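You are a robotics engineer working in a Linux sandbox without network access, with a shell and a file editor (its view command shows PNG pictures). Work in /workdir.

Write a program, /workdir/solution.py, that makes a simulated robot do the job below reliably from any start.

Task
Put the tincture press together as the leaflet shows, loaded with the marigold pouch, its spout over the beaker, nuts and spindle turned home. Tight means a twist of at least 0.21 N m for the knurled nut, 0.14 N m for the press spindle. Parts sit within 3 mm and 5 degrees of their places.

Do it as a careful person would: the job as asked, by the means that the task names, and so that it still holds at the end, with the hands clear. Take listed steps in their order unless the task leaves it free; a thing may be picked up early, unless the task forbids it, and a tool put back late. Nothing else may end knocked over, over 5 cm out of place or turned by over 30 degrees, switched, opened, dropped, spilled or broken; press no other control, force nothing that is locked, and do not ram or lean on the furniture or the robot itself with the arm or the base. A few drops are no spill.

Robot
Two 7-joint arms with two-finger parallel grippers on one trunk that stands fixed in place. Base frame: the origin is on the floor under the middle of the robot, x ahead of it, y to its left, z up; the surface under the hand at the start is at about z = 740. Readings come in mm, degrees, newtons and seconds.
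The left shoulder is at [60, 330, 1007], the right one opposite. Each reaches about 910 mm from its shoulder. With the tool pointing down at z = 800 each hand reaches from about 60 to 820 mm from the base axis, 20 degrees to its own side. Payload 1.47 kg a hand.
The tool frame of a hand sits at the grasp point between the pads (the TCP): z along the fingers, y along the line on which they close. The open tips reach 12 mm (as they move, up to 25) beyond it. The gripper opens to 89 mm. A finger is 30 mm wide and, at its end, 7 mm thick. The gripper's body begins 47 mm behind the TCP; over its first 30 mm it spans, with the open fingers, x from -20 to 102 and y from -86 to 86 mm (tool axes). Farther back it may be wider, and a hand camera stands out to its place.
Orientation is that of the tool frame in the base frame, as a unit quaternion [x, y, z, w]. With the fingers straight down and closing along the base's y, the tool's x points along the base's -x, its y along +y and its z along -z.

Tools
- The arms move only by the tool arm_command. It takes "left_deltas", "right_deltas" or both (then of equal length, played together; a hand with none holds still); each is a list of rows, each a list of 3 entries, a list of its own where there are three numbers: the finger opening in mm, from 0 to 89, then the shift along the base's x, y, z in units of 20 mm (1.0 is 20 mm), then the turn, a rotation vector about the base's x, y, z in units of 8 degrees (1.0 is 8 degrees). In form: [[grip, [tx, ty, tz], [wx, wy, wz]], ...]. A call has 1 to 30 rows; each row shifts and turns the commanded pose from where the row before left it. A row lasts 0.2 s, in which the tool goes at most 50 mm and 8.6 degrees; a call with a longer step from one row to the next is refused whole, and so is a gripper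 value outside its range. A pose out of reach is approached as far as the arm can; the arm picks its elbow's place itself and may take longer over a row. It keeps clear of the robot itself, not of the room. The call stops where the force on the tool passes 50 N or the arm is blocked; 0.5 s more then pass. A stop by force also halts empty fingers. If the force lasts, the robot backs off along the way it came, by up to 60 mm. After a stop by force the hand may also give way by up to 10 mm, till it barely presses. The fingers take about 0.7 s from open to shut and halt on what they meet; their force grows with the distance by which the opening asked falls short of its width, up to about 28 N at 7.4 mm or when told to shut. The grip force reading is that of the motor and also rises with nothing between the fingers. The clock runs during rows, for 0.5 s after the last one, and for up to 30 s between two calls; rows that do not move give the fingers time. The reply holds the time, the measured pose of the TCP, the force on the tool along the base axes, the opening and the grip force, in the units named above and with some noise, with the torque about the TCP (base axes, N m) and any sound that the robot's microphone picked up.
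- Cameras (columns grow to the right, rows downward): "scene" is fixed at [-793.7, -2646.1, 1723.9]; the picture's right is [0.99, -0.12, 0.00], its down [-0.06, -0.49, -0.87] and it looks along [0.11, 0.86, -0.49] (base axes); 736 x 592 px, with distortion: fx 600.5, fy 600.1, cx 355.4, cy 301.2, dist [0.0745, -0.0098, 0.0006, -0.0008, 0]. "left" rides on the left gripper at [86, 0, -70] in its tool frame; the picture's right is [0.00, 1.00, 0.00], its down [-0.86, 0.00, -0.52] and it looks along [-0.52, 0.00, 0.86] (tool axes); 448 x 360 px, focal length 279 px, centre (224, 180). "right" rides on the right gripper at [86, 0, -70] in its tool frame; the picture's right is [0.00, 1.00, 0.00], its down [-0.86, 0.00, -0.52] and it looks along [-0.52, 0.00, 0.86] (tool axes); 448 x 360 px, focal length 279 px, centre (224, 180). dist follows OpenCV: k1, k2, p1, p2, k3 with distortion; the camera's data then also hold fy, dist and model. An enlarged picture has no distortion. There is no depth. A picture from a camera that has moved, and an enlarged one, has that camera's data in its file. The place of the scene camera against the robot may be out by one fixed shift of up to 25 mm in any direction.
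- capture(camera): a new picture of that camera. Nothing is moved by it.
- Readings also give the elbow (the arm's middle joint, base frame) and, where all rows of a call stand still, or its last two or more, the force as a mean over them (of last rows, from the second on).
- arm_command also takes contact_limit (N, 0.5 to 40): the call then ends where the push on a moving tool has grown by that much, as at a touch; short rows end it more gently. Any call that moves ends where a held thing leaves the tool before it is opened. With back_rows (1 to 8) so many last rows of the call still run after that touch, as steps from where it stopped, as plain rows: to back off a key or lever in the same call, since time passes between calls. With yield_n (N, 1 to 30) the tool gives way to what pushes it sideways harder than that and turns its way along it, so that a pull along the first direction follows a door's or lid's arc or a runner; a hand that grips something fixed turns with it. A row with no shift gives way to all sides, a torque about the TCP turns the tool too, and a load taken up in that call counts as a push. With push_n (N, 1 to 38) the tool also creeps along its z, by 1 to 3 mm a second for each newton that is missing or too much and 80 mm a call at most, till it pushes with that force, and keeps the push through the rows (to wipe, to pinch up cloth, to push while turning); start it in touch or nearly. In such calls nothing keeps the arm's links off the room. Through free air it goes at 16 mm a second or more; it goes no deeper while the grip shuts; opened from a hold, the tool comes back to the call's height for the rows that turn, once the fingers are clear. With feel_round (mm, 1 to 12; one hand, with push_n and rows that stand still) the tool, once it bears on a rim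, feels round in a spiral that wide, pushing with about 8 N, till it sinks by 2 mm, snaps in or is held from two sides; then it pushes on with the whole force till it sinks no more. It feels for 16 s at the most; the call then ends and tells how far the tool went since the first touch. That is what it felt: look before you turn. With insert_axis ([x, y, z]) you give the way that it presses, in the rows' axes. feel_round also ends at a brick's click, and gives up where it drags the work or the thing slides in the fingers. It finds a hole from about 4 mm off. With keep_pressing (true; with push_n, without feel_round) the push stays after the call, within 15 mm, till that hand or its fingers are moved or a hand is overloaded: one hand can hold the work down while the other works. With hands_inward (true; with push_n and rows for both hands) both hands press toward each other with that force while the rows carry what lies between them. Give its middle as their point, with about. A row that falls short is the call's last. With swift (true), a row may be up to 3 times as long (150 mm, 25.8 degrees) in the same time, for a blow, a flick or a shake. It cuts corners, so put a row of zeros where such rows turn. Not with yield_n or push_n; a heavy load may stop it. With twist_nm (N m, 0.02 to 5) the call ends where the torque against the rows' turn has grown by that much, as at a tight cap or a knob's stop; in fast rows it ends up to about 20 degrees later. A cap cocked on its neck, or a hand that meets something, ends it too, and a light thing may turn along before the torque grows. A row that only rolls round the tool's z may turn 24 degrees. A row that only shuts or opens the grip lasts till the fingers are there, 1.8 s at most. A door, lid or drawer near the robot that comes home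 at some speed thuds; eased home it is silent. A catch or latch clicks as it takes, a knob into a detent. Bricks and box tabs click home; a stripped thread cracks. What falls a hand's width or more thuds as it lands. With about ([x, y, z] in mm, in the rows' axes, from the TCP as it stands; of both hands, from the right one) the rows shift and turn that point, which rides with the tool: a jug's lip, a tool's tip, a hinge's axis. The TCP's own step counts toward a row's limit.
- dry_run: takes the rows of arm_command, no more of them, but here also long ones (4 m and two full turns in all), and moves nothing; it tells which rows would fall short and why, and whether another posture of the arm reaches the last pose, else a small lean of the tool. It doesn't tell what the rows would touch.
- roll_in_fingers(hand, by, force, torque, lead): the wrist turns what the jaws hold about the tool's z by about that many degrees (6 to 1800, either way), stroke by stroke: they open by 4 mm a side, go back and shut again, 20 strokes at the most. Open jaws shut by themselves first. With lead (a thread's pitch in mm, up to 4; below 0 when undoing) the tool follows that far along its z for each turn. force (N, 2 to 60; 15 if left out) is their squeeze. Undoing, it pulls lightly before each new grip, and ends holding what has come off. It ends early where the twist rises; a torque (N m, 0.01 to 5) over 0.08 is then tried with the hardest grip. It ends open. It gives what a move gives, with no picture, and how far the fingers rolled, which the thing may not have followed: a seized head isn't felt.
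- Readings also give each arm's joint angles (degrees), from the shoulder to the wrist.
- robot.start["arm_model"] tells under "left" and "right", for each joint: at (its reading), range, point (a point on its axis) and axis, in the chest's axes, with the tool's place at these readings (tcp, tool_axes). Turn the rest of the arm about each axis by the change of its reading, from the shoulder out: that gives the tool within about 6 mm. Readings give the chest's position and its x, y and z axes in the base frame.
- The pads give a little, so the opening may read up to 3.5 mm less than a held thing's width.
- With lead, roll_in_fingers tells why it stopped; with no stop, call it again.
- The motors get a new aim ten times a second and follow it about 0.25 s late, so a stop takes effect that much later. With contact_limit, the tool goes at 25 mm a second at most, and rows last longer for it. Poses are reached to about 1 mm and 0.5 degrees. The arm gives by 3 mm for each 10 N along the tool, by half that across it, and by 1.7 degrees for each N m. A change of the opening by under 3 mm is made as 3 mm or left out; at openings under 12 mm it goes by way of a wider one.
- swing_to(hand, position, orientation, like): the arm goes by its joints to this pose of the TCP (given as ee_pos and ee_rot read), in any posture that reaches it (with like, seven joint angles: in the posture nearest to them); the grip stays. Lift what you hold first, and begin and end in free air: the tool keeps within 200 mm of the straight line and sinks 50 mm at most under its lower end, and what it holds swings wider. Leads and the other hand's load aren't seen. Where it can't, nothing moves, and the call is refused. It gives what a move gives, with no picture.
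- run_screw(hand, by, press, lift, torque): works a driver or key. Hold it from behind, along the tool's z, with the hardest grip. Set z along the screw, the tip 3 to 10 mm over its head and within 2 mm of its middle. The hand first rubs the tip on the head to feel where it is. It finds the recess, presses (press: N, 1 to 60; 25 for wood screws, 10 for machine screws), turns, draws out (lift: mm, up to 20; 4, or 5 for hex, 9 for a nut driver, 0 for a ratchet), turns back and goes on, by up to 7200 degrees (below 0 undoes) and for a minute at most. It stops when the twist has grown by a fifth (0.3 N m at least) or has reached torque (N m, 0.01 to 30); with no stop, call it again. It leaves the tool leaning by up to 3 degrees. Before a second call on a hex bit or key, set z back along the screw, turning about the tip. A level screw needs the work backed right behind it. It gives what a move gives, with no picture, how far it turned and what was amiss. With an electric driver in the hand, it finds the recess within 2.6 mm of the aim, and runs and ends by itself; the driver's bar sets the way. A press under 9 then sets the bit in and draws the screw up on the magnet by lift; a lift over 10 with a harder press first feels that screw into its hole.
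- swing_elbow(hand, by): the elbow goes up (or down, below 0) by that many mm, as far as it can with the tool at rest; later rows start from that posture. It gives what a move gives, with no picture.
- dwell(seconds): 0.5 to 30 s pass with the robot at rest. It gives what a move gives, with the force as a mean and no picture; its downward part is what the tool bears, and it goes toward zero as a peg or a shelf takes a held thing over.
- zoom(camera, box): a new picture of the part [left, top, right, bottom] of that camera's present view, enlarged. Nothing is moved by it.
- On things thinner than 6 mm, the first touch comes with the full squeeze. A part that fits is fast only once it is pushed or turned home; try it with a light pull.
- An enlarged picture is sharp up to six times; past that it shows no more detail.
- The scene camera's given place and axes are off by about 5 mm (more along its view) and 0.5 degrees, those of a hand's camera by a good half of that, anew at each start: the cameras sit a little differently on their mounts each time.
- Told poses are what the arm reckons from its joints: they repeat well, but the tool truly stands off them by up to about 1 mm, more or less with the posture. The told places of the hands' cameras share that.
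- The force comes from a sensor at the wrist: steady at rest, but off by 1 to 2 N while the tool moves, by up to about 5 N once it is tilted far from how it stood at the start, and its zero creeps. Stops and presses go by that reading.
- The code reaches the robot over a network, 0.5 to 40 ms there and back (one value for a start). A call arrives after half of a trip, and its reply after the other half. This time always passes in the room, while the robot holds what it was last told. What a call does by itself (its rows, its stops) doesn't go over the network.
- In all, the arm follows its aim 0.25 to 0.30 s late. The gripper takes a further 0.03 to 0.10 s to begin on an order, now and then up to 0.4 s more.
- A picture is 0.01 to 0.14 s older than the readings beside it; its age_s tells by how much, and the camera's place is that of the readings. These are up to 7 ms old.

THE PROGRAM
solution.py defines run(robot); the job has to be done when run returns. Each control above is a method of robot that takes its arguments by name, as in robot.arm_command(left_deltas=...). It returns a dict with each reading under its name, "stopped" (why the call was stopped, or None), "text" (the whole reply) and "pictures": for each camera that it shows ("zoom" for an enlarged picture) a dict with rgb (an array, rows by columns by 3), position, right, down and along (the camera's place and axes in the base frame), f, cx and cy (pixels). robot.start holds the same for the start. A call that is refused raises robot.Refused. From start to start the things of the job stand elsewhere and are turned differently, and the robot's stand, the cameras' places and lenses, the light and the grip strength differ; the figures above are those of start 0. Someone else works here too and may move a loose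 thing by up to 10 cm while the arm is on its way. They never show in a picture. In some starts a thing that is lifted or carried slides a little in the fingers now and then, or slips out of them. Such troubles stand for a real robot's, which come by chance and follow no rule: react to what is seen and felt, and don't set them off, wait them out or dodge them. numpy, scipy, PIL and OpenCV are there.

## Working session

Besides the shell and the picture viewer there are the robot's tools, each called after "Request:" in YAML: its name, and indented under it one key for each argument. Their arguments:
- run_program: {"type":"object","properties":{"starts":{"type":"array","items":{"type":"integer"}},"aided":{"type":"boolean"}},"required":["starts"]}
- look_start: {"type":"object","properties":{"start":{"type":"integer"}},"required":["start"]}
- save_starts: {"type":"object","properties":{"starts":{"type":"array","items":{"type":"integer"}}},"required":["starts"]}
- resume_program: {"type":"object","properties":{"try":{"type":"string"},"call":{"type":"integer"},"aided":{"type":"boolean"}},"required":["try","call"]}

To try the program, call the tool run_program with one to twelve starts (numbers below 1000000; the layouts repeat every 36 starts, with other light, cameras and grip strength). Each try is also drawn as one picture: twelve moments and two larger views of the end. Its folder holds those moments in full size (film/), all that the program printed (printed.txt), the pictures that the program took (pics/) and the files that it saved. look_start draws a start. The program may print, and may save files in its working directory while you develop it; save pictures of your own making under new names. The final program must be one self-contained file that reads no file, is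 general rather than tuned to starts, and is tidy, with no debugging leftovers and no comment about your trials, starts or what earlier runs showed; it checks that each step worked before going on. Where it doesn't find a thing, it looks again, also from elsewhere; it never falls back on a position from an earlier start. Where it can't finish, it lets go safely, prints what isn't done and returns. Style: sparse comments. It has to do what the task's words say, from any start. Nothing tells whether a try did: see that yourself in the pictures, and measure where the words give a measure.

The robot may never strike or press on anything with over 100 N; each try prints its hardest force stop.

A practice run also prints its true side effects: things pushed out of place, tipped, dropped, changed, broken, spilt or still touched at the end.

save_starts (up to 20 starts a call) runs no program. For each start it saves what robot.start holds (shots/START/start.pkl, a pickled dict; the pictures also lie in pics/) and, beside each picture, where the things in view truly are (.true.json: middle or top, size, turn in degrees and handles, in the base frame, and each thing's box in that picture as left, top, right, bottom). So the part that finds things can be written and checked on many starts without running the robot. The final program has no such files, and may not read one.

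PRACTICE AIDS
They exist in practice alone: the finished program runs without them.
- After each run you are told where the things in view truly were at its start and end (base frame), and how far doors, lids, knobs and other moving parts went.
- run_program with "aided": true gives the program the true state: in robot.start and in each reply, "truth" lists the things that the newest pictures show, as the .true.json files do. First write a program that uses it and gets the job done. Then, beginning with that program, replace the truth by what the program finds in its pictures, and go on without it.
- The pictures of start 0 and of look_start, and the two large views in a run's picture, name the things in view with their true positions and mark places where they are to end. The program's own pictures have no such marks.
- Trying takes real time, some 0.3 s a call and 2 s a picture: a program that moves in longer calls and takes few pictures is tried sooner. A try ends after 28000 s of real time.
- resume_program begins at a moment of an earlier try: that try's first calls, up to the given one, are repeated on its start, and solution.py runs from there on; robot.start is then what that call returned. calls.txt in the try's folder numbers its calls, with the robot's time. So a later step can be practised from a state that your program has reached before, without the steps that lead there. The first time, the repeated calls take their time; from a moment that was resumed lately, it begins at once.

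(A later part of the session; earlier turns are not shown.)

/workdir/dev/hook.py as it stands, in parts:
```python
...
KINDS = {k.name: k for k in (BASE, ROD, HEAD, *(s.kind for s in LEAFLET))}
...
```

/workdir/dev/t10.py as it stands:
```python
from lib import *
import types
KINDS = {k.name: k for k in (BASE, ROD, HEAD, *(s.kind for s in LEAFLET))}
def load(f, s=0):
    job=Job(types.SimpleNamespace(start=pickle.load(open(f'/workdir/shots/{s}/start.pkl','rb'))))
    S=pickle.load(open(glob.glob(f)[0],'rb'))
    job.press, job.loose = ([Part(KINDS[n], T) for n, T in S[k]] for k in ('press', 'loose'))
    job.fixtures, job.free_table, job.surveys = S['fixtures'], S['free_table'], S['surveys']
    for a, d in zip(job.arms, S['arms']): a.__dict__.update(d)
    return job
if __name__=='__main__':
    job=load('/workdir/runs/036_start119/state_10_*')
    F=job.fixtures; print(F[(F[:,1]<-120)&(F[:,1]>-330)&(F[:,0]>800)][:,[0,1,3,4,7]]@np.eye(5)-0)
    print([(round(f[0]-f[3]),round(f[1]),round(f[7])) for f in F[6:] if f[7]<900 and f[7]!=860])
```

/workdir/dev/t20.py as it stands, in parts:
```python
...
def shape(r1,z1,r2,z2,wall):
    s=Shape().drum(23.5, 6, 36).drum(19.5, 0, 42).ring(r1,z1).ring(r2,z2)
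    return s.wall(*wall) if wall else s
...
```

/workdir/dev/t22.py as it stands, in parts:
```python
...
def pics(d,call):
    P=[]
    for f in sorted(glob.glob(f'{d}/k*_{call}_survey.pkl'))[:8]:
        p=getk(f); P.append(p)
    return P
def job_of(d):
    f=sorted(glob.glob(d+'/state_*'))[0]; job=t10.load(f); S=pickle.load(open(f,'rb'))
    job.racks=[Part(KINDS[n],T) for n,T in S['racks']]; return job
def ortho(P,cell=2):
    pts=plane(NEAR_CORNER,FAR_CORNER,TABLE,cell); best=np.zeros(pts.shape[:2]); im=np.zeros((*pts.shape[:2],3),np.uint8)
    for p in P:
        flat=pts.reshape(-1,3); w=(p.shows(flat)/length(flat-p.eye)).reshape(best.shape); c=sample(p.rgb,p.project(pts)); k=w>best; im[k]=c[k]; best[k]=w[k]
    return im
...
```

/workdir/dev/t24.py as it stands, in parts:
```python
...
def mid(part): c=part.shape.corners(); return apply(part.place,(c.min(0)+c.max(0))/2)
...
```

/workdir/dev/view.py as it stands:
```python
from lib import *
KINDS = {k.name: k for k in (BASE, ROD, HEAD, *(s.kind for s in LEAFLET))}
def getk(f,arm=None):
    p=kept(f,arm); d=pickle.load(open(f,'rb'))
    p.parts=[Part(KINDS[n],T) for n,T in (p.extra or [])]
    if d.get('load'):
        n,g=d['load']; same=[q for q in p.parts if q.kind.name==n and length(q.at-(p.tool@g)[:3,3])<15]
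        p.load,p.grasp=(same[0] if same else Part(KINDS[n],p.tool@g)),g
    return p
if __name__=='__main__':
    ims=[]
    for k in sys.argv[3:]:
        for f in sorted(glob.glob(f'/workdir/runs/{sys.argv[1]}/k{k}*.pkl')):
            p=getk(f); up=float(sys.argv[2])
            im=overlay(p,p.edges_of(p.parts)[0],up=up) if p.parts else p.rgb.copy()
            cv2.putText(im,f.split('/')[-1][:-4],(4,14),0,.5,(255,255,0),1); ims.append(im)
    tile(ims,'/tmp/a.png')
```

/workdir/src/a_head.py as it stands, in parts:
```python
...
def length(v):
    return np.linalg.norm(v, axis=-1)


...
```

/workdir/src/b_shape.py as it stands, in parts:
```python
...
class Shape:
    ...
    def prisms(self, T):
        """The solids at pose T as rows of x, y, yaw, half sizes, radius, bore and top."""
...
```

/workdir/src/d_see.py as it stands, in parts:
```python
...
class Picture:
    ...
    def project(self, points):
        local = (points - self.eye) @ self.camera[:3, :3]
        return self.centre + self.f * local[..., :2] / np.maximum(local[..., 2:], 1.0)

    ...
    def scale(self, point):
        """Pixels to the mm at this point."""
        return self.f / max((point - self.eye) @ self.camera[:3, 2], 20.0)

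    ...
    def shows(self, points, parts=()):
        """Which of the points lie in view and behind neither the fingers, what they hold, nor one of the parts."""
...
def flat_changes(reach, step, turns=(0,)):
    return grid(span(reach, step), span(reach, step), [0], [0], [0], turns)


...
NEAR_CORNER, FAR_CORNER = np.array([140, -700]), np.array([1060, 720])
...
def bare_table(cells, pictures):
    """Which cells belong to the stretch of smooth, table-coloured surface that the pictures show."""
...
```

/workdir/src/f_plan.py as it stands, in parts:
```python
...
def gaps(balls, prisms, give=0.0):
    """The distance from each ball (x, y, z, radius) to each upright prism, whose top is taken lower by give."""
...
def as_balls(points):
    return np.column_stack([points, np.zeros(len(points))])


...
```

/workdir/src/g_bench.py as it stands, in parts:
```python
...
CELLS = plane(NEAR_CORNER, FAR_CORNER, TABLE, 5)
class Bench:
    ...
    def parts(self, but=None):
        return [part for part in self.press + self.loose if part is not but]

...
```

```bash
cd /workdir; sed -n 261,500p src/h_job.py; cat src/i_run.py dev/hook.py dev/go.py dev/e9.py
```

```text
            arm.move([raised(place, 25) @ inverse(arm.grasp)])
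            arm.probe(-31, 3, (0, 12))
        part = self.let_go(arm)
        part.place = place
        self.loose.append(part)
        arm.move([raised(arm.aim, 45)])

    def mount(self, arm, step, seat):
        """Carries the load to the press and brings it down on its seat."""
        def over_seat(height):
            return raised(seat, height) @ inverse(arm.grasp)

        self.go(arm, stood_back(over_seat(self.rise(step))))
        self.follow_press([arm.capture()])
        self.check_load(arm)
        self.go(arm, over_seat(self.rise(step)))
        if self.rise(step) > step.depth + 25:
            if arm.probe(step.depth + 25 - self.rise(step), 5):
                raise Trouble(f"something is in the way of the {step.kind.name}")
            self.check_load(arm)
        self.insert(arm, seat, step.depth)

    def insert(self, arm, seat, depth):
        """Brings the load down on the seat; where it stands on a rim or jams, it tries again a little to the side."""
        first = arm.grasp
        for tap in itertools.chain([(0, 0)], itertools.islice(self.taps, 12)):
            arm.settle(pose((*tap, depth + 5)) @ seat @ inverse(arm.grasp), apply(arm.grasp, (0, 0, 0)))
            arm.tare()
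            log("  entry", tap, vec(inverse(raised(seat, depth + 5)) @ arm.load.place), off(arm.load))  # DEV
            if self.lower(arm, seat, depth):
                return
            if arm.probe(seat[2, 3] + depth + 15 - arm.load.at[2], 12):
                break
            self.check_load(arm)
            if length(turn_between(first, arm.grasp)) > 5:
                break
        raise Trouble(f"the {arm.load.kind.name} did not go down to its seat")

    def lower(self, arm, seat, depth):
        """Lowers the load, giving way where it rubs; False if it does not reach the seat."""
        def height():
            return arm.load.at[2] - seat[2, 3]

        # A part that spans both rods swings in the fingers before a touch is felt, so it is watched on the way.
        watched = arm.load.kind in (PAN, BAR)
        stops, limit, given, levelled, stalls = [depth - 5, depth - 15] * watched + [-3], 3.0, np.zeros(3), 0, 0
        for _ in range(18):
            before = height()
            way = next(stop for stop in stops if stop < before - 2) - before
            touched = arm.probe(way, limit - (watched and before > depth - 3), (max(before - depth + 4, 2), 7 * (before + way < 0)))
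            log("  down", height(), touched, arm.force - arm.free_force, (arm.load.at - seat[:3, 3])[:2])  # DEV
            if height() < 5.5:
                return True
            stalls, on_rim = (stalls + 1) * (before - height() < 2), height() > depth - 2.5 - 2 * watched
            arm.play([raised(arm.aim, -touched)] * 3)
            push = arm.force - arm.free_force
            log("  stall", height(), push, arm.torque - arm.free_torque)  # DEV
            if watched:
                locate_load(arm, [arm.close_up(arm.load.outline(8))])
            lean, guided = lean_of(arm.load.place) * watched, height() < depth - 12
            if stalls > 3 or levelled + lean > (11 if guided else 2.5):
                break
            if guided and lean > 1.5:
                levelled += lean
                log("  level", lean)  # DEV
                arm.play([turned(arm.aim, np.degrees(np.cross(arm.load.place[:3, 2], UP)), arm.load.at)] * 3, contact_limit=5)
            elif length(push[:2]) > max(1.2, 0.5 * push[2]) and length(given) < 3:
                aside = np.round(unit(push * (1, 1, 0)))
                given += aside
                arm.play([pose(aside + UP) @ arm.aim] * 2)
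            elif push[2] > 0.6 and on_rim:
                break
            elif push[2] > 0.6 and touched:
                limit = min(limit + 1.5, 4.5 if watched else 9)
                arm.play([raised(arm.aim, 2)] * 2)
        return False

    def leave(self, arm, step, seat):
        self.let_go(arm)
        arm.move(list(arm.within_reach(np.array([raised(arm.aim, height) for height in (30, HOVER)]))))
        if not self.confirm(arm, step.kind, raised(seat, -step.sink)):
            raise Lost(f"the {step.kind.name} does not sit in its place")

    def confirm(self, arm, kind, home):
        """Counts a part as mounted if the hand over its home, or else a little aside, sees it there."""
        pictures = []
        for aside in (False, True):
            if aside:
                self.go(arm, stood_back(raised(arm.aim, 40)))
            part = Part(kind, home)
            pictures.append(arm.close_up(part.outline(8)))
            score = locate([part], pictures, self.parts(), 3, len(pictures) - 1)
            log("LEFT", part.kind.name, score, vec(inverse(home) @ part.place), off(part)); keep(pictures[-1], "left", [part, *self.press])  # DEV
            if score > 0.3 and length(part.at - home[:3, 3]) < 4.5:
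                self.press.append(part)
                return True
        return False

    def found_seated(self, step):
        """Looks whether a part that is nowhere on the table has got to its seat after all."""
        seat = self.seat(step)
        station = Station(self.arms, step.kind, grips_of(step.kind)[0], [seat], self.prisms(), 9, self.rise(step))
        carry = best_carry(station, station)
        self.go(carry.arm, raised(carry.target @ carry.hold, HOVER), afresh=True)
        carry.arm.grip(carry.width + PLAY)
        return self.confirm(carry.arm, step.kind, seat if step.pitch else raised(seat, -step.sink))

    def fit(self, step):
        """Puts the step's part in its place; a threaded one stays in the hand."""
        if step.onto is HEAD:
            self.find_head()
        if step.kind in self.missing() and self.found_seated(step):
            return None
        for _ in range(6):
            part, carry, direct = self.plan(step)
            seat = self.measure_seat(step, carry) if direct else None
            if not self.take(part, carry):
                continue
            if direct:
                self.mount(carry.arm, step, seat)
                return None if step.pitch else self.leave(carry.arm, step, seat)
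            self.set_down(carry.arm, carry.target)
            if not upright(carry.source):
                self.survey(self.overviews())
        raise Trouble(f"the {step.kind.name} could not be taken")

    def thread_of(self, step):
        if step not in self.threads:
            self.threads[step] = Thread(step, self.press[-1], self.seat(step)[2, 3] - step.sink)
        return self.threads[step]

    def start_thread(self, arm, step):
        """Gives the part that has just been set on its thread a first turn before letting go of it."""
        part, arm.load = arm.load, None
        tools = np.array([turned(arm.aim, -angle * UP, part.at) for angle in range(10, 190, 10)])
        free = np.isfinite(strain(arm, tools, part.kind.width + 10, self.prisms(), 35))
        self.press.append(part)
        arm.grip(0)
        self.thread_of(step).stroke(arm, 10 * np.argmin([*free, False]))
        arm.move([raised(arm.aim, 35)])

    def screw(self, step):
        """Turns the part that was fitted last clockwise, stroke by stroke, till it is tight."""
        for arm in self.arms:
            if arm.load:
                self.start_thread(arm, step)
        thread, part, kind = self.thread_of(step), self.press[-1], step.kind
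        arm, start, sweep = best_stroke(self.arms, Part(kind, pose(thread.pivot)), self.prisms(but=part))
        hold = pose(-thread.pivot) @ start
        self.go(arm, raised(thread.place(0) @ hold, 35), afresh=True)
        arm.grip(kind.width + 10)
        seen, pictures = Part(kind, thread.place(0)), [arm.close_up(part.outline(12))]
        score, first = locate([seen], pictures, self.parts(but=part), 6), 0
        lean = seen.at - thread.place(0)[:3, 3]
        log("SCREW", arm.hand, tool_angles(start), sweep, score, lean, off(seen)); keep(pictures[0], "screw", [seen, *self.press[:-1]])  # DEV
        if score < 0.25:
            raise Trouble(f"the {kind.name} does not sit on its thread")
        if length(lean) < 3.5:
            thread.pivot += lean
        else:
            # Fingers that close along the lean set it upright.
            first = min(range(0, sweep, 10), key=lambda angle: abs(lean @ heading(yaw_of(start) - angle)))
            arm.grip(kind.width + 20)
        self.go(arm, raised(thread.place(first) @ hold, 30))
        if arm.probe(-30, 4):
            raise Trouble(f"the fingers can't get round the {kind.name}")
        for _ in range(120):
            arm.tare()
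            arm.grip(0)
            if not arm.holds(kind.width):
                raise Trouble(f"the fingers missed the {kind.name}")
            thread.stroke(arm, sweep - first)
            if thread.done():
                log("TIGHT", kind.name, thread.best, thread.passes, thread.to_go)  # DEV
                return arm.move([raised(arm.aim, 35)])
            if thread.to_go < -600 and not thread.passes:
                thread.to_go = thread.length
                break
            back, first = (yaw_of(start) - yaw_of(arm.aim) + 30) % 360 - 30, 0
            arm.move([thread.place(angle) @ hold for angle in np.linspace(back, 0, 2 + int(abs(back) / 8.3))[1:]])
        raise Trouble(f"the {kind.name} does not get tight")

    def find_head(self):
        """Measures how the square on top of the spindle is turned."""
        self.press = [part for part in self.press if part.kind is not HEAD]
        spindle = next(part for part in self.press if part.kind is SPINDLE)
        head, arm, pictures = Part(HEAD, raised(spindle.place, 99)), min(self.arms, key=lambda arm: arm.aim[2, 3]), []
        out = bearing(head.at - arm.shoulder)
        for yaw in (out - 70, out + 70):
            self.go(arm, tool_pose(head.at + 75 * UP - 25 * heading(yaw), yaw, 15))
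            pictures.append(arm.close_up(head.outline(12)))
        locate([spindle], pictures, self.parts(), sag=1)
        head.place = raised(spindle.place, 99)
        face(head, pictures, 0.4)
        refine([head], pictures, self.parts(), (0.3, 0.3, 0.3, 0, 0, 3), (0.8, 0.5, 0.4))
        log("HEAD", rating([head], pictures, self.parts()), yaw_of(head.place), off(spindle)); [keep(p, "head", [spindle, head]) for p in pictures]  # DEV
        self.press.append(head)

    def withdraw(self, arm):
        """Frees a hand: it rises slowly till it is clear, and puts back what it holds."""
        if not arm.load:
            arm.grip(max(arm.opening, arm.gap + 8 * (arm.opening < arm.gap - 1)))
        lowest = arm.load.at[2] if arm.load else arm.tool[2, 3] - 25
        at_press = length((arm.tool[:3, 3] - self.press[0].at)[:2]) < 130
        if arm.probe(max(0, (TABLE + ROD_TOP + 20 if at_press else TABLE + 60) - lowest), 12) and arm.load:
            self.loose.append(self.let_go(arm))
            self.withdraw(arm)
            raise Lost(f"the {self.loose[-1].kind.name} was let go where it stuck")
        if arm.load:
            self.set_down(arm, arm.source)

    def persist(self, action, step):
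        """Does the action; after trouble it frees the hands, looks anew if need be, and begins again."""
        trouble = None
        for _ in range(6):
            try:
                if trouble:
                    for arm in self.arms:
                        self.withdraw(arm)
                    if isinstance(trouble, Lost):
                        self.dropped.add(step.kind)
                        self.survey(self.overviews())
                return action(step)
            except (Trouble, self.robot.Refused) as new:
                log("TROUBLE", repr(new), [a.tool[:3, 3] for a in self.arms], truth_of(step.kind))  # DEV
                trouble = new
        raise trouble

    def clear_hands(self):
        for arm in self.arms:
            try:
                if self.press:
                    self.withdraw(arm)
                self.park(arm)
            except (Trouble, self.robot.Refused) as trouble:
                print(f"The {arm.hand} hand is not put away: {trouble}")


def run(robot):
    job, steps = Job(robot), list(LEAFLET)
    try:
        job.get_ready()
        while steps:
            job.persist(job.fit, steps[0])
            if steps[0].pitch:
                job.persist(job.screw, steps[0])
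            del steps[0]
        print("The press is put together.")
    except (Trouble, robot.Refused) as trouble:
        print(f"Stopped: {trouble}. Not done: {', '.join(step.kind.name for step in steps)}.")
    finally:
        job.clear_hands()
# ---- development hooks
import pickle as _pk, time as _tm
_LOG = open('log.txt', 'w'); _T0 = _tm.time(); _CLOCK = [0.0]; _N = [0]
np.set_printoptions(suppress=True, precision=2, linewidth=200)
def log(*a):
    print(f'[{_N[0]} {_CLOCK[0]:.0f}s rt{_tm.time() - _T0:.0f}]', *[round(float(x), 2) if isinstance(x, (float, np.floating)) else x for x in a], file=_LOG, flush=True)
LIMIT = 7500
class Spy:
    def __init__(s, robot): s.robot = robot; s.start = robot.start; s.Refused = robot.Refused; s.truth = robot.start.get('truth'); s.last = robot.start; _SPY.append(s); s.fill()
    def fill(s):
        if 'left' in s.start.get('pictures', {}) and 'arm_model' in s.start: return
        old = _pk.load(open('/workdir/shots/0/start.pkl', 'rb'))
        s.start = {**{k: v for k, v in old.items() if k != 'pictures'}, **s.start, 'pictures': {h: s.capture(camera=h)['pictures'][h] for h in ('left', 'right')}}
    def __getattr__(s, name):
        def call(**kw):
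            if _tm.time() - _T0 > LIMIT: raise RuntimeError('dev time limit')
            r = getattr(s.robot, name)(**kw); _N[0] += 1
            if 'clock' in r: _CLOCK[0] = r['clock']
            if r.get('truth'):
                s.truth = r['truth']
                for t in s.truth:
                    if t['tilt'] > 9 and t['name'] != 'leaflet': _ODD[t['name']] = (t['centre'], t['tilt'], t['yaw'])
            if 'left_elbow' in r: s.last = r
            if 'out of reach' in r['text']: log('REACH', [l for l in r['text'].split('\n') if 'out of reach' in l])
            if r.get('stopped') and 'as much as was asked' not in r['stopped']: log('STOP', r['stopped'][:110])
            for l in r['text'].split('\n'):
                if 'sound' in l or 'heard' in l or 'microphone' in l: log('SOUND', l)
            return r
        return call
_K = [0]; _ODD = {}
def odd_things():
    d = dict(_ODD); _ODD.clear(); return d
def truth_of(kind): return [(t["centre"], t["tilt"]) for t in _SPY[-1].truth or [] if kind.name in t["name"]]
def keep(p, tag, extra=None):
    _K[0] += 1
    if isinstance(extra, Part): extra = [extra]
    if isinstance(extra, list): extra = [(q.kind.name, q.place) for q in extra]
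    _pk.dump(dict(png=cv2.imencode('.png', p.rgb)[1], f=p.f, centre=p.centre, told=p.tool @ p.arm.camera, tool=p.tool, gap=p.gap0, hand=p.arm.hand,
                  mount=p.arm.mount, camera=p.arm.camera, extra=extra, tint=p.arm.table_tint, load=p.load and (p.load.kind.name, p.grasp)), open(f'k{_K[0]:03d}_{_N[0]}_{tag}.pkl', 'wb'))
_pinit = Picture.__init__
def _pi(s, data, arm): _pinit(s, data, arm); s.gap0 = arm.gap
Picture.__init__ = _pi
def vec(T): return np.r_[T[:3, 3], Rotation.from_matrix(T[:3, :3]).as_rotvec(degrees=True)]
_SPY = []
def off(part):
    L = [t for t in _SPY[-1].truth or [] if part.kind.name in t['name']]
    if not L: return ''
    t = min(L, key=lambda t: length(np.array(t['centre'][:2]) - part.at[:2]))
    if not upright(part.place) or t['tilt'] > 20:
        c = part.shape.corners(); mid = apply(part.place, (c.min(0) + c.max(0)) / 2); t = min(L, key=lambda t: length(np.array(t['centre']) - mid))
        return f"LYING err {(mid - t['centre']).round(1)} tilt {t['tilt']}/{lean_of(part.place):.1f} yaw {t['yaw']}/{bearing(part.place[:3, 2]):.0f} centre {t['centre']}"
    at = np.array([*t['centre'][:2], t['foot_top_z'][0]]); yaw = t['yaw'] + 90 * (part.kind in (PAN, BAR))
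    if part.kind is PAN: at = at + 10.3 * heading(yaw)
    return f"ERR {(part.at - at).round(1)} yaw {wrap(yaw_of(part.place) - yaw, part.kind.period) if part.kind.period else yaw:.1f} tilt {t['tilt']}/{lean_of(part.place):.1f} true {at.round(1)}"
def save_state(job, tag):
    S = dict(press=[(p.kind.name, p.place) for p in job.press], loose=[(p.kind.name, p.place) for p in job.loose], fixtures=job.fixtures, free_table=job.free_table, racks=[(p.kind.name, p.place) for p in job.racks], surveys=job.surveys,
             arms=[dict(mount=a.mount, table_tint=a.table_tint, camera=a.camera, focal=a.focal, frame=a.frame, aim=a.aim, opening=a.opening, shoulder=a.shoulder, grasp=a.grasp, width=a.width, source=a.source, load=a.load and a.load.kind.name) for a in job.arms])
    _pk.dump(S, open(f'state_{tag}_{_N[0]}.pkl', 'wb'))
KINDS = {k.name: k for k in (BASE, ROD, HEAD, *(s.kind for s in LEAFLET))}
def load_state(job, f):
    S = _pk.load(open(f, 'rb'))
    job.press, job.loose = ([Part(KINDS[n], T) for n, T in S[k]] for k in ('press', 'loose'))
    job.racks = [Part(KINDS[n], T) for n, T in S.get('racks', [])]
    job.fixtures, job.free_table, job.surveys = S['fixtures'], S['free_table'], S['surveys']
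    for a, d in zip(job.arms, S['arms']):
        a.__dict__.update(d)
        if a.load: a.load = Part(KINDS[a.load], a.tool @ a.grasp)
import traceback
def run(robot):
    job = Job(Spy(robot))
    try:
        if RESUME: load_state(job, RESUME)
        else: job.get_ready()
        for k, step in enumerate(LEAFLET):
            if not FIRST <= k < STEPS: continue
            if not (RESUME and k == FIRST and SCREW_ONLY):
                save_state(job, k)
                job.persist(job.fit, step)
            if step.pitch:
                save_state(job, f'{k}s')
                job.persist(job.screw, step)
        save_state(job, STEPS)
        for arm in job.arms: job.park(arm)
    except Exception:
        log('FAIL', traceback.format_exc())
    import resource; log('done', resource.getrusage(0).ru_maxrss // 1024, 'MB', _tm.process_time(), 's cpu')
STEPS = 13; FIRST = 0; RESUME = None; SCREW_ONLY = False
import traceback
LIMIT = 2400
def tip(job, kind, rng, over):
    part = min((p for p in job.loose if p.kind is kind and upright(p.place)), key=lambda p: p.at[0])
    prisms = job.prisms(but=part)
    if kind.rack:
        st = Station(job.arms, kind, grips_of(kind)[0], [part.place], prisms); carry = best_carry(st, st); arm = carry.arm
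        while not job.take(part, carry): carry = carry._replace(source=part.place)
        T = raised(arm.aim, rng.uniform(10, 90)); arm.move([T])
        T = pose(rng.uniform(0, 25) * heading(rng.uniform(0, 360))) @ turned(T, rng.uniform(0, 6) * heading(rng.uniform(0, 360)), T[:3, 3]); arm.move([T])
    else:
        prisms = np.vstack([prisms, block(0, 1200, -800, 800, TABLE + 2)])
        g = waist_grip(part, *kind.waists[0]); keepit = [k for k, h in enumerate(g.holds) if tool_angles(part.place @ h)[1] > 45]
        g = Grip(g.width, g.holds[keepit], -np.array([tool_angles(part.place @ g.holds[k])[1] for k in keepit]))
        st = Station(job.arms, kind, g, [part.place], prisms, rise=150); carry = best_carry(st, st); arm = carry.arm
        if np.isinf(carry.cost): raise Trouble('cannot tip')
        while not job.take(part, carry): carry = carry._replace(source=part.place @ spin(wrap(yaw_of(carry.source) - yaw_of(part.place))))
        spot = job.free_places(part, 0, (480, 0.7 * part.at[1], TABLE), 12)[rng.integers(3)][:3, 3]
        yaw = bearing(spot - arm.shoulder) + rng.uniform(-40, 40); tilt = tool_angles(arm.aim)[1] - over
        T = tool_pose(spot, yaw, tilt); b = gripper_balls(arm.gap)
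        low = min((apply(T, b[:, :3])[:, 2] - b[:, 3]).min() - 4, apply(T @ arm.grasp, kind.shape.corners())[:, 2].min() - 1)
        T = raised(T, TABLE - low); job.go(arm, raised(T, 50)); arm.probe(-50, 3)
    arm.load = None; arm.grip(arm.width + 14); arm.play([arm.aim] * 8)
    arm.move([raised(arm.aim, 40)])
def run(robot):
    job = Job(Spy(robot))
    try:
        job.get_ready()
        seed = int(round(job.press[0].at[0] / 25) * 7 + round(job.press[0].at[1] / 25) + 100 * VARIANT); rng = np.random.default_rng(seed)
        rest = [(NUT, 90), (DRAIN, 120), (BEAKER, 90), (NUT, 125), (PLATE, 115), (BASKET, 90), (POUCH, 90), (WHEEL, 120), (POUCH, 130), (PLATE, 140)]
        k = seed % 10
        for kind, over in PICK(rest, k):
            try:
                log('=== TIP', kind.name, over)
                tip(job, kind, rng, over)
                job.dropped.add(kind); job.survey(job.overviews()); save_state(job, 'tipped')
                for n in range(5):
                    try:
                        step = next(s for s in LEAFLET if s.kind is kind)
                        lying = [p for p in job.loose if p.kind is kind and not upright(p.place)]
                        log('STATE', [(off(p)) for p in job.loose if p.kind is kind])
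                        if lying: part = lying[0]; cost, carry = job.righting(part); log('RIGHTING', cost, carry.arm.hand, tool_angles(carry.source @ carry.hold), tool_angles(carry.target @ carry.hold), lean_of(carry.target), carry.target[:3, 3])
                        else:
                            if kind.rack or kind in job.missing(): break
                            part = [p for p in job.loose if p.kind is kind][-1]
                            st = Station(job.arms, kind, grips_of(kind)[0], [part.place], job.prisms(but=part)); carry = best_carry(st, st); cost = carry.cost
                        if np.isinf(cost): break
                        if not job.take(part, carry): continue
                        job.set_down(carry.arm, carry.target if lying else carry.arm.source)
                        if not lying: break
                        job.survey(job.overviews())
                    except (Trouble, robot.Refused) as e:
                        log('TROUBLE', repr(e), truth_of(kind))
                        for arm in job.arms: job.withdraw(arm)
                        job.survey(job.overviews())
            except (Trouble, robot.Refused) as e:
                log('TROUBLE0', repr(e), truth_of(kind))
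                for arm in job.arms: job.withdraw(arm)
                job.survey(job.overviews())
        for arm in job.arms: job.park(arm)
    except Exception:
        log('FAIL', traceback.format_exc())
    import resource; log('done', resource.getrusage(0).ru_maxrss // 1024, 'MB', _tm.process_time(), 's cpu')
VARIANT = 0
PICK = lambda rest, k: [(TUBE, 0), rest[k], (SPINDLE, 0), rest[(k + 3) % 10]]
```

```bash
cd /workdir/dev; cat t22.py t24.py t23.py; nproc; free -g; ls ../runs | tail -12
```

```text
from view import *
import t10,re,ast
def rounds(run):
    d=glob.glob(f'/workdir/runs/{run}')[0]
    for line in open(d+'/log.txt'):
        m=re.match(r'\[(\d+) .*?\] SURVEY missing (\[.*?\]) odd (.*)',line)
        if m: yield d,int(m[1]),ast.literal_eval(m[2]),ast.literal_eval(m[3])
def pics(d,call):
    P=[]
    for f in sorted(glob.glob(f'{d}/k*_{call}_survey.pkl'))[:8]:
        p=getk(f); P.append(p)
    return P
def job_of(d):
    f=sorted(glob.glob(d+'/state_*'))[0]; job=t10.load(f); S=pickle.load(open(f,'rb'))
    job.racks=[Part(KINDS[n],T) for n,T in S['racks']]; return job
def ortho(P,cell=2):
    pts=plane(NEAR_CORNER,FAR_CORNER,TABLE,cell); best=np.zeros(pts.shape[:2]); im=np.zeros((*pts.shape[:2],3),np.uint8)
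    for p in P:
        flat=pts.reshape(-1,3); w=(p.shows(flat)/length(flat-p.eye)).reshape(best.shape); c=sample(p.rgb,p.project(pts)); k=w>best; im[k]=c[k]; best[k]=w[k]
    return im
if __name__=='__main__':
    ims=[]
    for a in sys.argv[1:]:
        s,call=a.split(':'); d=f'/workdir/runs/042_start{s}'; P=pics(d,int(call)); im=(255*(ortho(P)/255)**.7).astype(np.uint8)
        bare=bare_table(CELLS,P); m=cv2.resize(bare.astype(np.uint8),im.shape[1::-1],interpolation=cv2.INTER_NEAREST)
        cs,_=cv2.findContours(m,cv2.RETR_LIST,cv2.CHAIN_APPROX_NONE); cv2.drawContours(im,cs,-1,(255,0,255),1)
        im=np.ascontiguousarray(im[::-1,::-1][60:]); cv2.putText(im,a,(4,14),0,.5,(255,255,0),1); ims.append(im)
    tile(ims,'/tmp/a.png',2) if 0 else cv2.imwrite('/tmp/a.png',np.vstack([np.hstack(ims[k:k+2]) for k in range(0,len(ims),2)])[...,::-1])
from t22 import *
import lib,time
def mid(part): c=part.shape.corners(); return apply(part.place,(c.min(0)+c.max(0))/2)
def cases(run):
    for d0 in sorted(glob.glob(f'/workdir/runs/{run}')):
        for d,call,missing,odd in rounds(d0.split('/')[-1]):
            for name,(centre,tilt,yaw) in odd.items():
                k=next(k for k in KINDS.values() if k.name in name)
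                if centre[2]<785 and tilt>20 and k.lies and not (tilt>170 and k in (POUCH,TUBE)): yield d,call,k,np.array(centre),tilt,yaw
if __name__=='__main__':
    seen={}
    for d,call,k,centre,tilt,yaw in cases(sys.argv[1]):
        key=(d,k,tuple(centre)); seen[key]=seen.get(key,0)+1
        if seen[key]>2 or (len(sys.argv)>2 and not any(n in k.name for n in sys.argv[2].split(','))): continue
        job=job_of(d); P=pics(d,call)
        job.loose=[p for p in P[0].parts[3:] if not (p.kind is k and (k.name not in('spacer tube','knurled nut') or length(mid(p)-centre)<40))]
        t0=time.process_time(); L=[]
        for spot in (spot_standing,job.spot_tipped):
            for part in spot(k,P,job.parts()):
                sc=verify(part,P,job.parts())
                if not any(crowds(part,o) for o in job.parts()): L.append((sc,length(mid(part)-centre),lean_of(part.place),part))
        L.sort(key=lambda l:-l[0])
        near=[l for l in L if l[1]<15 and abs(l[2]-tilt)<25]; 
        print(d[-7:],call,k.name[-7:],centre.astype(int),tilt,'OK ' if near and L[0] is near[0] and L[0][0]>.42 else 'BAD','true:',[f'{l[0]:.2f} e{(mid(l[3])-centre).round(1)} t{l[2]:.0f}' for l in near[:1]],'false:',[f'{l[0]:.2f} d{l[1]:.0f} t{l[2]:.0f}' for l in L if l not in near][:2],f'{time.process_time()-t0:.0f}s',flush=True)
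from view import *
ims=[]
for a in sys.argv[2:]:
    s,call,tag=a.split(':'); f=glob.glob(f'/workdir/runs/{s if "_" in s else "042_start"+s}/k*_{call}_{tag}.pkl')[0]
    p=getk(f); im=overlay(p,p.edges_of(p.parts)[0][::int(sys.argv[1])] if int(sys.argv[1]) else np.zeros((0,3)),up=1.05); cv2.putText(im,a,(4,14),0,.5,(255,255,0),1); ims.append(im)
tile(ims,'/tmp/a.png')
2
               total        used        free      shared  buff/cache   available
Mem:               3           0           3           0           0           3
Swap:              0           0           0
041_start159
041_start160
041_start161
041_start191
042_start0
042_start17
042_start19
042_start20
042_start24
042_start27
042_start4
042_start6
```

```bash
cd /workdir/dev; cat view.py | head -40; cat t10.py; time python t24.py "042*" 2>&1 | cut -c1-220
```

```text
from lib import *
KINDS = {k.name: k for k in (BASE, ROD, HEAD, *(s.kind for s in LEAFLET))}
def getk(f,arm=None):
    p=kept(f,arm); d=pickle.load(open(f,'rb'))
    p.parts=[Part(KINDS[n],T) for n,T in (p.extra or [])]
    if d.get('load'):
        n,g=d['load']; same=[q for q in p.parts if q.kind.name==n and length(q.at-(p.tool@g)[:3,3])<15]
        p.load,p.grasp=(same[0] if same else Part(KINDS[n],p.tool@g)),g
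    return p
if __name__=='__main__':
    ims=[]
    for k in sys.argv[3:]:
        for f in sorted(glob.glob(f'/workdir/runs/{sys.argv[1]}/k{k}*.pkl')):
            p=getk(f); up=float(sys.argv[2])
            im=overlay(p,p.edges_of(p.parts)[0],up=up) if p.parts else p.rgb.copy()
            cv2.putText(im,f.split('/')[-1][:-4],(4,14),0,.5,(255,255,0),1); ims.append(im)
    tile(ims,'/tmp/a.png')
from lib import *
import types
KINDS = {k.name: k for k in (BASE, ROD, HEAD, *(s.kind for s in LEAFLET))}
def load(f, s=0):
    job=Job(types.SimpleNamespace(start=pickle.load(open(f'/workdir/shots/{s}/start.pkl','rb'))))
    S=pickle.load(open(glob.glob(f)[0],'rb'))
    job.press, job.loose = ([Part(KINDS[n], T) for n, T in S[k]] for k in ('press', 'loose'))
    job.fixtures, job.free_table, job.surveys = S['fixtures'], S['free_table'], S['surveys']
    for a, d in zip(job.arms, S['arms']): a.__dict__.update(d)
    return job
if __name__=='__main__':
    job=load('/workdir/runs/036_start119/state_10_*')
    F=job.fixtures; print(F[(F[:,1]<-120)&(F[:,1]>-330)&(F[:,0]>800)][:,[0,1,3,4,7]]@np.eye(5)-0)
    print([(round(f[0]-f[3]),round(f[1]),round(f[7])) for f in F[6:] if f[7]<900 and f[7]!=860])
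_start0 180 er tube [ 538 -386  748] 90 OK  true: ['0.44 e[-3.5  1.4  1. ] t90'] false: ['0.18 d665 t0', '0.17 d435 t0'] 2s
_start0 262 er tube [381  20 748] 90 BAD true: ['0.41 e[-1.9 -0.3  1. ] t90'] false: ['0.18 d245 t0', '0.16 d110 t0'] 2s
_start0 322 er tube [381  20 748] 90 OK  true: ['0.51 e[-0.8  0.   1. ] t90'] false: ['0.18 d286 t0', '0.18 d108 t0'] 2s
_start0 403 er tube [380  20 748] 90 OK  true: ['0.50 e[-0. -0.  1.] t90'] false: ['0.18 d262 t0', '0.18 d97 t0'] 2s
_start0 627 spindle [ 544 -301  751] 84 OK  true: ['0.61 e[-1.2 -0.6 -0.3] t84'] false: ['0.01 d510 t0', '0.01 d408 t0'] 2s
_start0 703 spindle [ 544 -301  751] 84 OK  true: ['0.51 e[-1.5 -0.6 -0.3] t84'] false: ['0.44 d282 t0', '0.12 d835 t84'] 2s
start17 180 er tube [ 505 -349  748] 90 OK  true: ['0.55 e[-0.3  4.2  1. ] t90'] false: ['0.31 d345 t0', '0.07 d718 t0'] 2s
start17 260 er tube [460 140 748] 90 OK  true: ['0.54 e[0.7 4.8 1. ] t90'] false: ['0.19 d210 t0', '0.07 d140 t0'] 2s
start17 330 er tube [471 198 748] 90 BAD true: ['0.40 e[-1.8  6.4  1. ] t90'] false: ['0.33 d252 t0', '0.15 d60 t0'] 2s
start17 392 er tube [471 198 748] 90 BAD true: ['0.41 e[-0.2  2.6  1. ] t90'] false: ['0.31 d252 t0', '0.27 d105 t0'] 2s
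start17 692 spindle [ 690 -232  751] 84 BAD true: ['0.35 e[ 2.3 -2.6 -0.3] t84'] false: ['0.22 d360 t0', '0.01 d369 t0'] 2s
start17 752 spindle [ 690 -232  751] 84 BAD true: ['0.26 e[ 1.3 -2.8 -0.3] t84'] false: ['0.31 d103 t0', '0.21 d429 t0'] 2s
start17 966 spindle [ 671 -420  751] 84 OK  true: ['0.52 e[ 1.5  0.  -0.3] t84'] false: ['0.30 d183 t0', '0.21 d584 t0'] 2s
start17 1125 beaker [ 412 -114  761] 90 BAD true: ['0.36 e[ 1.6 -0.9  0. ] t90'] false: ['0.07 d492 t0', '0.00 d241 t0'] 2s
start17 1186 beaker [ 412 -114  761] 90 BAD true: ['0.28 e[-1.   2.8  0. ] t90'] false: ['0.00 d222 t0', '0.00 d460 t0'] 2s
start19 180 er tube [ 465 -194  748] 90 BAD true: [] false: ['0.22 d466 t0', '0.15 d220 t0'] 2s
start19 260 er tube [380 140 748] 90 BAD true: ['0.35 e[ 4.7 -1.1  1. ] t90'] false: ['0.13 d330 t90', '0.07 d205 t0'] 2s
start19 320 er tube [380 140 748] 90 BAD true: ['0.38 e[ 4.1 -0.8  1. ] t90'] false: ['0.16 d220 t0', '0.15 d352 t0'] 3s
start19 459  basket [472 197 769] 90 BAD true: [] false: ['0.36 d396 t0', '0.17 d79 t90'] 3s
start19 519  basket [472 197 769] 90 BAD true: ['0.26 e[ 3.8 12.9  0. ] t90'] false: ['0.03 d155 t0', '0.01 d485 t90'] 3s
start19 596  basket [666 476 781] 30 BAD true: [] false: ['0.79 d22 t0', '0.01 d714 t0'] 2s
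start19 692 spindle [ 524 -286  751] 84 OK  true: ['0.52 e[-1.2  0.4 -0.3] t84'] false: ['0.35 d460 t84', '0.19 d464 t0'] 4s
start19 753 spindle [ 524 -286  751] 84 OK  true: ['0.47 e[-1.2 -0.  -0.3] t84'] false: ['0.17 d322 t84', '0.16 d652 t0'] 3s
start19 833 spindle [ 500 -420  751] 84 OK  true: ['0.53 e[-0.2  0.5 -0.3] t84'] false: ['0.24 d271 t0', '0.04 d534 t0'] 2s
start19 910 spindle [ 487 -417  751] 84 OK  true: ['0.51 e[-1.9  1.5 -0.3] t84'] false: ['0.34 d573 t84', '0.21 d563 t0'] 3s
start19 971 spindle [ 487 -417  751] 84 OK  true: ['0.49 e[-1.5 -2.7 -0.3] t84'] false: ['0.00 d183 t0', '0.00 d296 t0'] 2s
start19 1048 spindle [ 505 -351  751] 84 OK  true: ['0.48 e[-1.3  0.9 -0.3] t84'] false: ['0.30 d515 t84', '0.26 d221 t0'] 3s
start19 1109 spindle [ 505 -351  751] 84 OK  true: ['0.48 e[-1.2  0.6 -0.3] t84'] false: ['0.34 d514 t84', '0.18 d512 t0'] 3s
start20 179 er tube [ 511 -352  748] 90 BAD true: ['0.39 e[-0.9 -2.   1. ] t90'] false: ['0.32 d370 t0', '0.14 d206 t0'] 2s
start20 240 er tube [ 511 -352  748] 90 OK  true: ['0.43 e[-0.3 -1.2  1. ] t90'] false: ['0.19 d357 t0', '0.19 d495 t90'] 2s
start20 683 spindle [ 558 -446  751] 84 OK  true: ['0.51 e[ 1.6  1.2 -0.3] t84'] false: ['0.15 d395 t0', '0.05 d441 t0'] 3s
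start20 760 spindle [ 558 -446  751] 84 OK  true: ['0.51 e[ 2.1  1.  -0.3] t84'] false: ['0.22 d413 t0', '0.18 d402 t0'] 4s
start20 925 g plate [473  73 756] 131 BAD true: [] false: ['0.12 d438 t0', '0.08 d31 t131'] 3s
start20 997 g plate [473  73 756] 131 BAD true: [] false: ['0.36 d355 t0', '0.25 d578 t0'] 3s
start24 181 er tube [ 391 -206  748] 90 BAD true: [] false: ['0.34 d18 t90', '0.17 d424 t0'] 2s
start24 243 er tube [ 391 -206  748] 90 BAD true: [] false: ['0.36 d18 t90', '0.15 d449 t0'] 2s
start24 718 spindle [ 423 -114  756] 93 OK  true: ['0.43 e[-2.5 -1.8 -5.3] t84'] false: ['0.28 d192 t84', '0.23 d123 t0'] 3s
start24 780 spindle [ 423 -114  756] 93 BAD true: ['0.33 e[-4.9 -5.5 -5.3] t84'] false: ['0.06 d502 t0', '0.06 d236 t0'] 4s
start24 919 spindle [ 621 -295  751] 84 OK  true: ['0.48 e[-0.9  0.8 -0.3] t84'] false: ['0.21 d371 t0', '0.05 d640 t84'] 3s
start24 980 spindle [ 621 -295  751] 84 OK  true: ['0.52 e[-0.7  0.4 -0.3] t84'] false: ['0.46 d306 t0', '0.05 d233 t0'] 4s
start27 319 spindle [ 718 -316  751] 84 OK  true: ['0.53 e[ 0.7  0.3 -0.3] t84'] false: ['0.29 d388 t0', '0.28 d429 t0'] 2s
start27 399 spindle [419 100 751] 84 OK  true: ['0.52 e[ 0.5  0.3 -0.3] t84'] false: ['0.19 d350 t0', '0.06 d357 t0'] 2s
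start27 460 spindle [419 100 751] 84 OK  true: ['0.60 e[-0.5  0.5 -0.3] t84'] false: ['0.03 d443 t84', '0.00 d455 t0'] 2s
start27 678 led nut [444  70 762] 90 BAD true: [] false: ['0.78 d27 t0', '0.65 d28 t180'] 2s
_start4 180 er tube [ 605 -142  748] 90 OK  true: ['0.53 e[-0.1 -1.5  1. ] t90'] false: ['0.24 d329 t90', '0.19 d508 t0'] 3s
_start4 417 spindle [ 498 -204  754] 89 BAD true: [] false: ['0.27 d357 t0', '0.23 d279 t0'] 3s
_start4 579 spindle [ 496 -205  753] 89 BAD true: [] false: ['0.20 d517 t0', '0.15 d300 t0'] 3s
_start4 736 d pouch [571 224 763] 90 OK  true: ['0.43 e[2.9 0.2 0.5] t90'] false: ['0.33 d4 t0', '0.23 d10 t0'] 3s
_start4 829 d pouch [577 301 763] 90 OK  true: ['0.59 e[-0.6  0.   0.5] t90'] false: ['0.33 d5 t0', '0.32 d4 t0'] 3s
_start4 901 d pouch [580 301 763] 90 OK  true: ['0.58 e[-0.1  0.4  0.5] t90'] false: ['0.37 d9 t0', '0.36 d4 t0'] 3s
_start4 962 d pouch [580 301 763] 90 OK  true: ['0.59 e[-0.4  1.4  0.5] t90'] false: ['0.44 d5 t0', '0.00 d295 t90'] 3s
_start6 179 er tube [ 656 -221  753] 95 OK  true: ['0.47 e[ 4.1  1.3 -4. ] t90'] false: ['0.25 d91 t90', '0.17 d289 t0'] 3s
_start6 255 er tube [ 656 -221  753] 95 OK  true: ['0.46 e[ 3.5  1.1 -4. ] t90'] false: ['0.41 d76 t90', '0.17 d509 t90'] 3s
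_start6 351 spindle [ 670 -340  763] 103 BAD true: [] false: ['0.45 d435 t0', '0.31 d126 t84'] 4s
_start6 412 spindle [ 670 -340  763] 103 BAD true: [] false: ['0.43 d448 t0', '0.37 d119 t84'] 4s
_start6 489 d pouch [493 229 763] 90 OK  true: ['0.59 e[ 0.4 -0.5  0.5] t90'] false: ['0.46 d4 t0', '0.44 d7 t0'] 5s
_start6 550 d pouch [493 229 763] 90 OK  true: ['0.45 e[ 2.4 -2.9  0.5] t90'] false: ['0.44 d3 t0', '0.24 d568 t0'] 4s
real	2m34.797s
user	2m33.255s
sys	0m2.029s
```

```bash
cd /workdir/dev; cat > t25.py <<'E'
from t24 import *
ims=[]
for a in sys.argv[1:]:
    s,call,x,y=a.split(':'); d=f'/workdir/runs/042_start{s}'; P=pics(d,int(call)); c=np.array([float(x),float(y),750])
    p=max(P,key=lambda p:p.shows(c[None]+flat_changes(40,10)[:,:3]).mean()*p.scale(c)); u,v=p.project(c).astype(int); r=int(110*p.scale(c))
    im=np.pad((255*(p.rgb/255)**.7).astype(np.uint8),((r,r),(r,r),(0,0)))[v:v+2*r,u:u+2*r]; im=cv2.resize(im,(420,420),interpolation=cv2.INTER_CUBIC); cv2.putText(im,a,(4,14),0,.5,(255,255,0),1); ims.append(im)
while len(ims)%4: ims.append(0*ims[0])
cv2.imwrite('/tmp/a.png',np.vstack([np.hstack(ims[k:k+4]) for k in range(0,len(ims),4)])[...,::-1])
E
python t25.py 19:180:465:-194 19:459:472:197 20:925:473:73 4:417:498:-204 6:351:670:-340 24:181:391:-206 17:752:690:-232 17:1186:412:-114
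```

```text
(no output)
```

View /tmp/a.png

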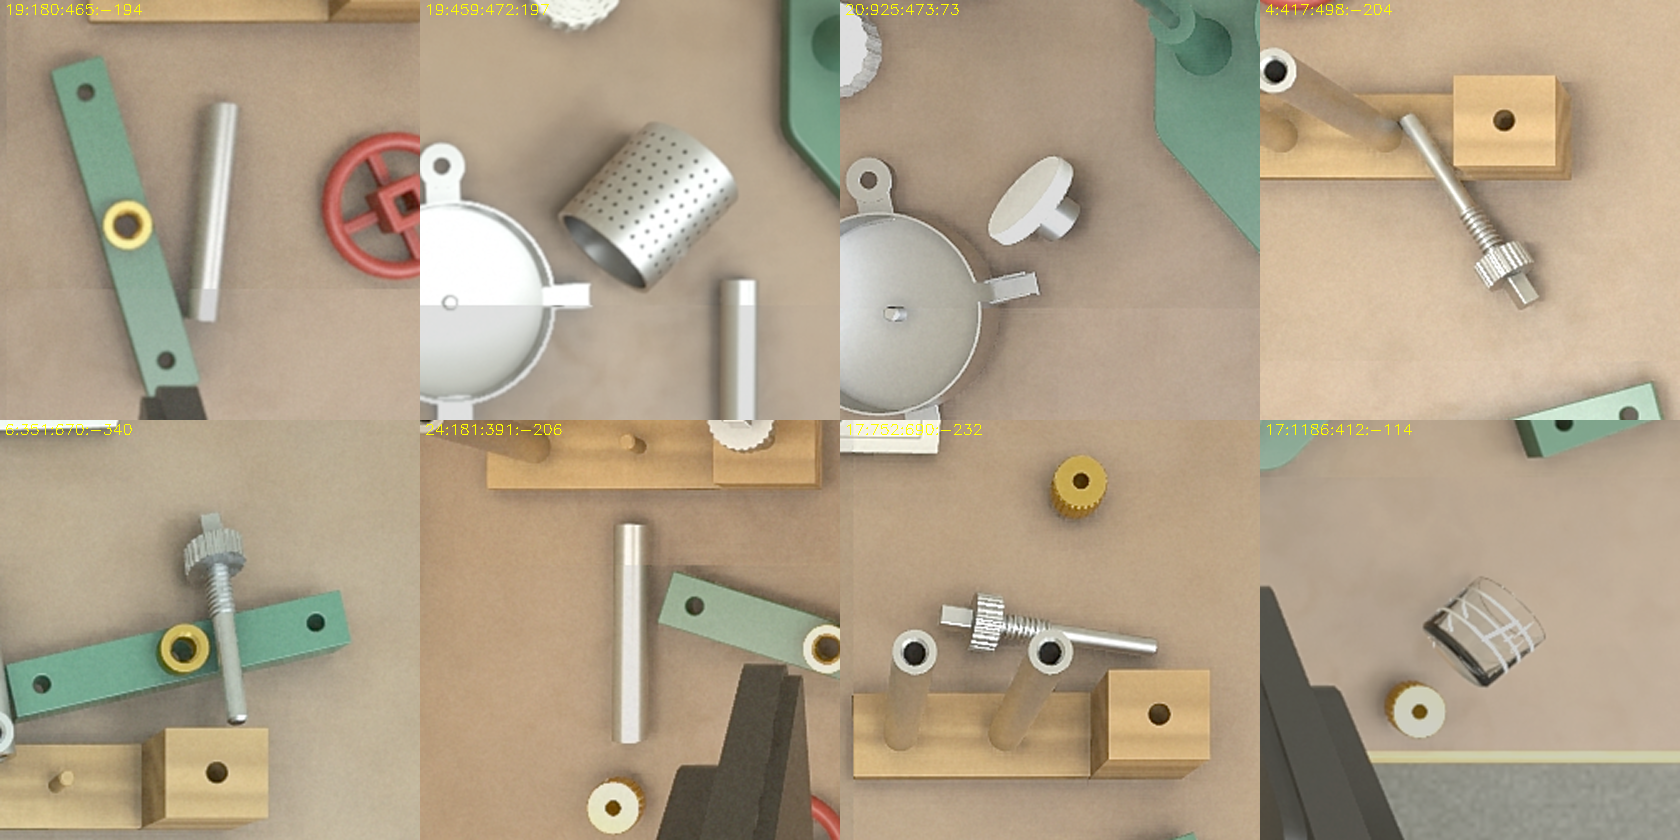

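```bash
cd /workdir/dev; cat > t26.py <<'E'
from t24 import *
ims=[]
for a in sys.argv[1:]:
    s,call,x,y,n=a.split(':'); d=f'/workdir/runs/042_start{s}'; P=pics(d,int(call)); c=np.array([float(x),float(y),750]); k=next(k for k in KINDS.values() if n in k.name)
    job=job_of(d); job.loose=[p for p in P[0].parts[3:] if not (p.kind is k and (k.name not in('spacer tube','knurled nut') or length(mid(p)-c)<40))]
    im=(255*(ortho(P,1)/255)**.7).astype(np.uint8)
    bare=bare_table(CELLS,P)
    strange = ndimage.binary_closing(bare, iterations=12) & ~bare
    strange[strange] = gaps(as_balls(CELLS[strange]), job.prisms()).min(1) > 5
    op=ndimage.binary_opening(strange, np.ones((3, 3)))
    for m,col in ((bare,(255,0,255)),(op,(0,255,255))):
        m=cv2.resize(m.astype(np.uint8),im.shape[1::-1],interpolation=cv2.INTER_NEAREST); cs,_=cv2.findContours(m,cv2.RETR_LIST,cv2.CHAIN_APPROX_NONE); cv2.drawContours(im,cs,-1,col,1)
    i,j=(c[:2]-NEAR_CORNER).astype(int); im=np.ascontiguousarray(im[i-140:i+140,j-140:j+140][::-1,::-1]); im=cv2.resize(im,(420,420)); cv2.putText(im,a+f' n{ndimage.label(op)[1]}',(4,14),0,.5,(255,255,0),1); ims.append(im)
while len(ims)%4: ims.append(0*ims[0])
cv2.imwrite('/tmp/a.png',np.vstack([np.hstack(ims[k:k+4]) for k in range(0,len(ims),4)])[...,::-1])
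E
python t26.py 19:180:465:-194:tube 19:459:472:197:basket 20:925:473:73:pressing 4:417:498:-204:press\ spindle 6:351:670:-340:press\ spindle 24:181:391:-206:tube 20:997:473:73:pressing 19:519:472:197:basket
```

```text
(no output)
```

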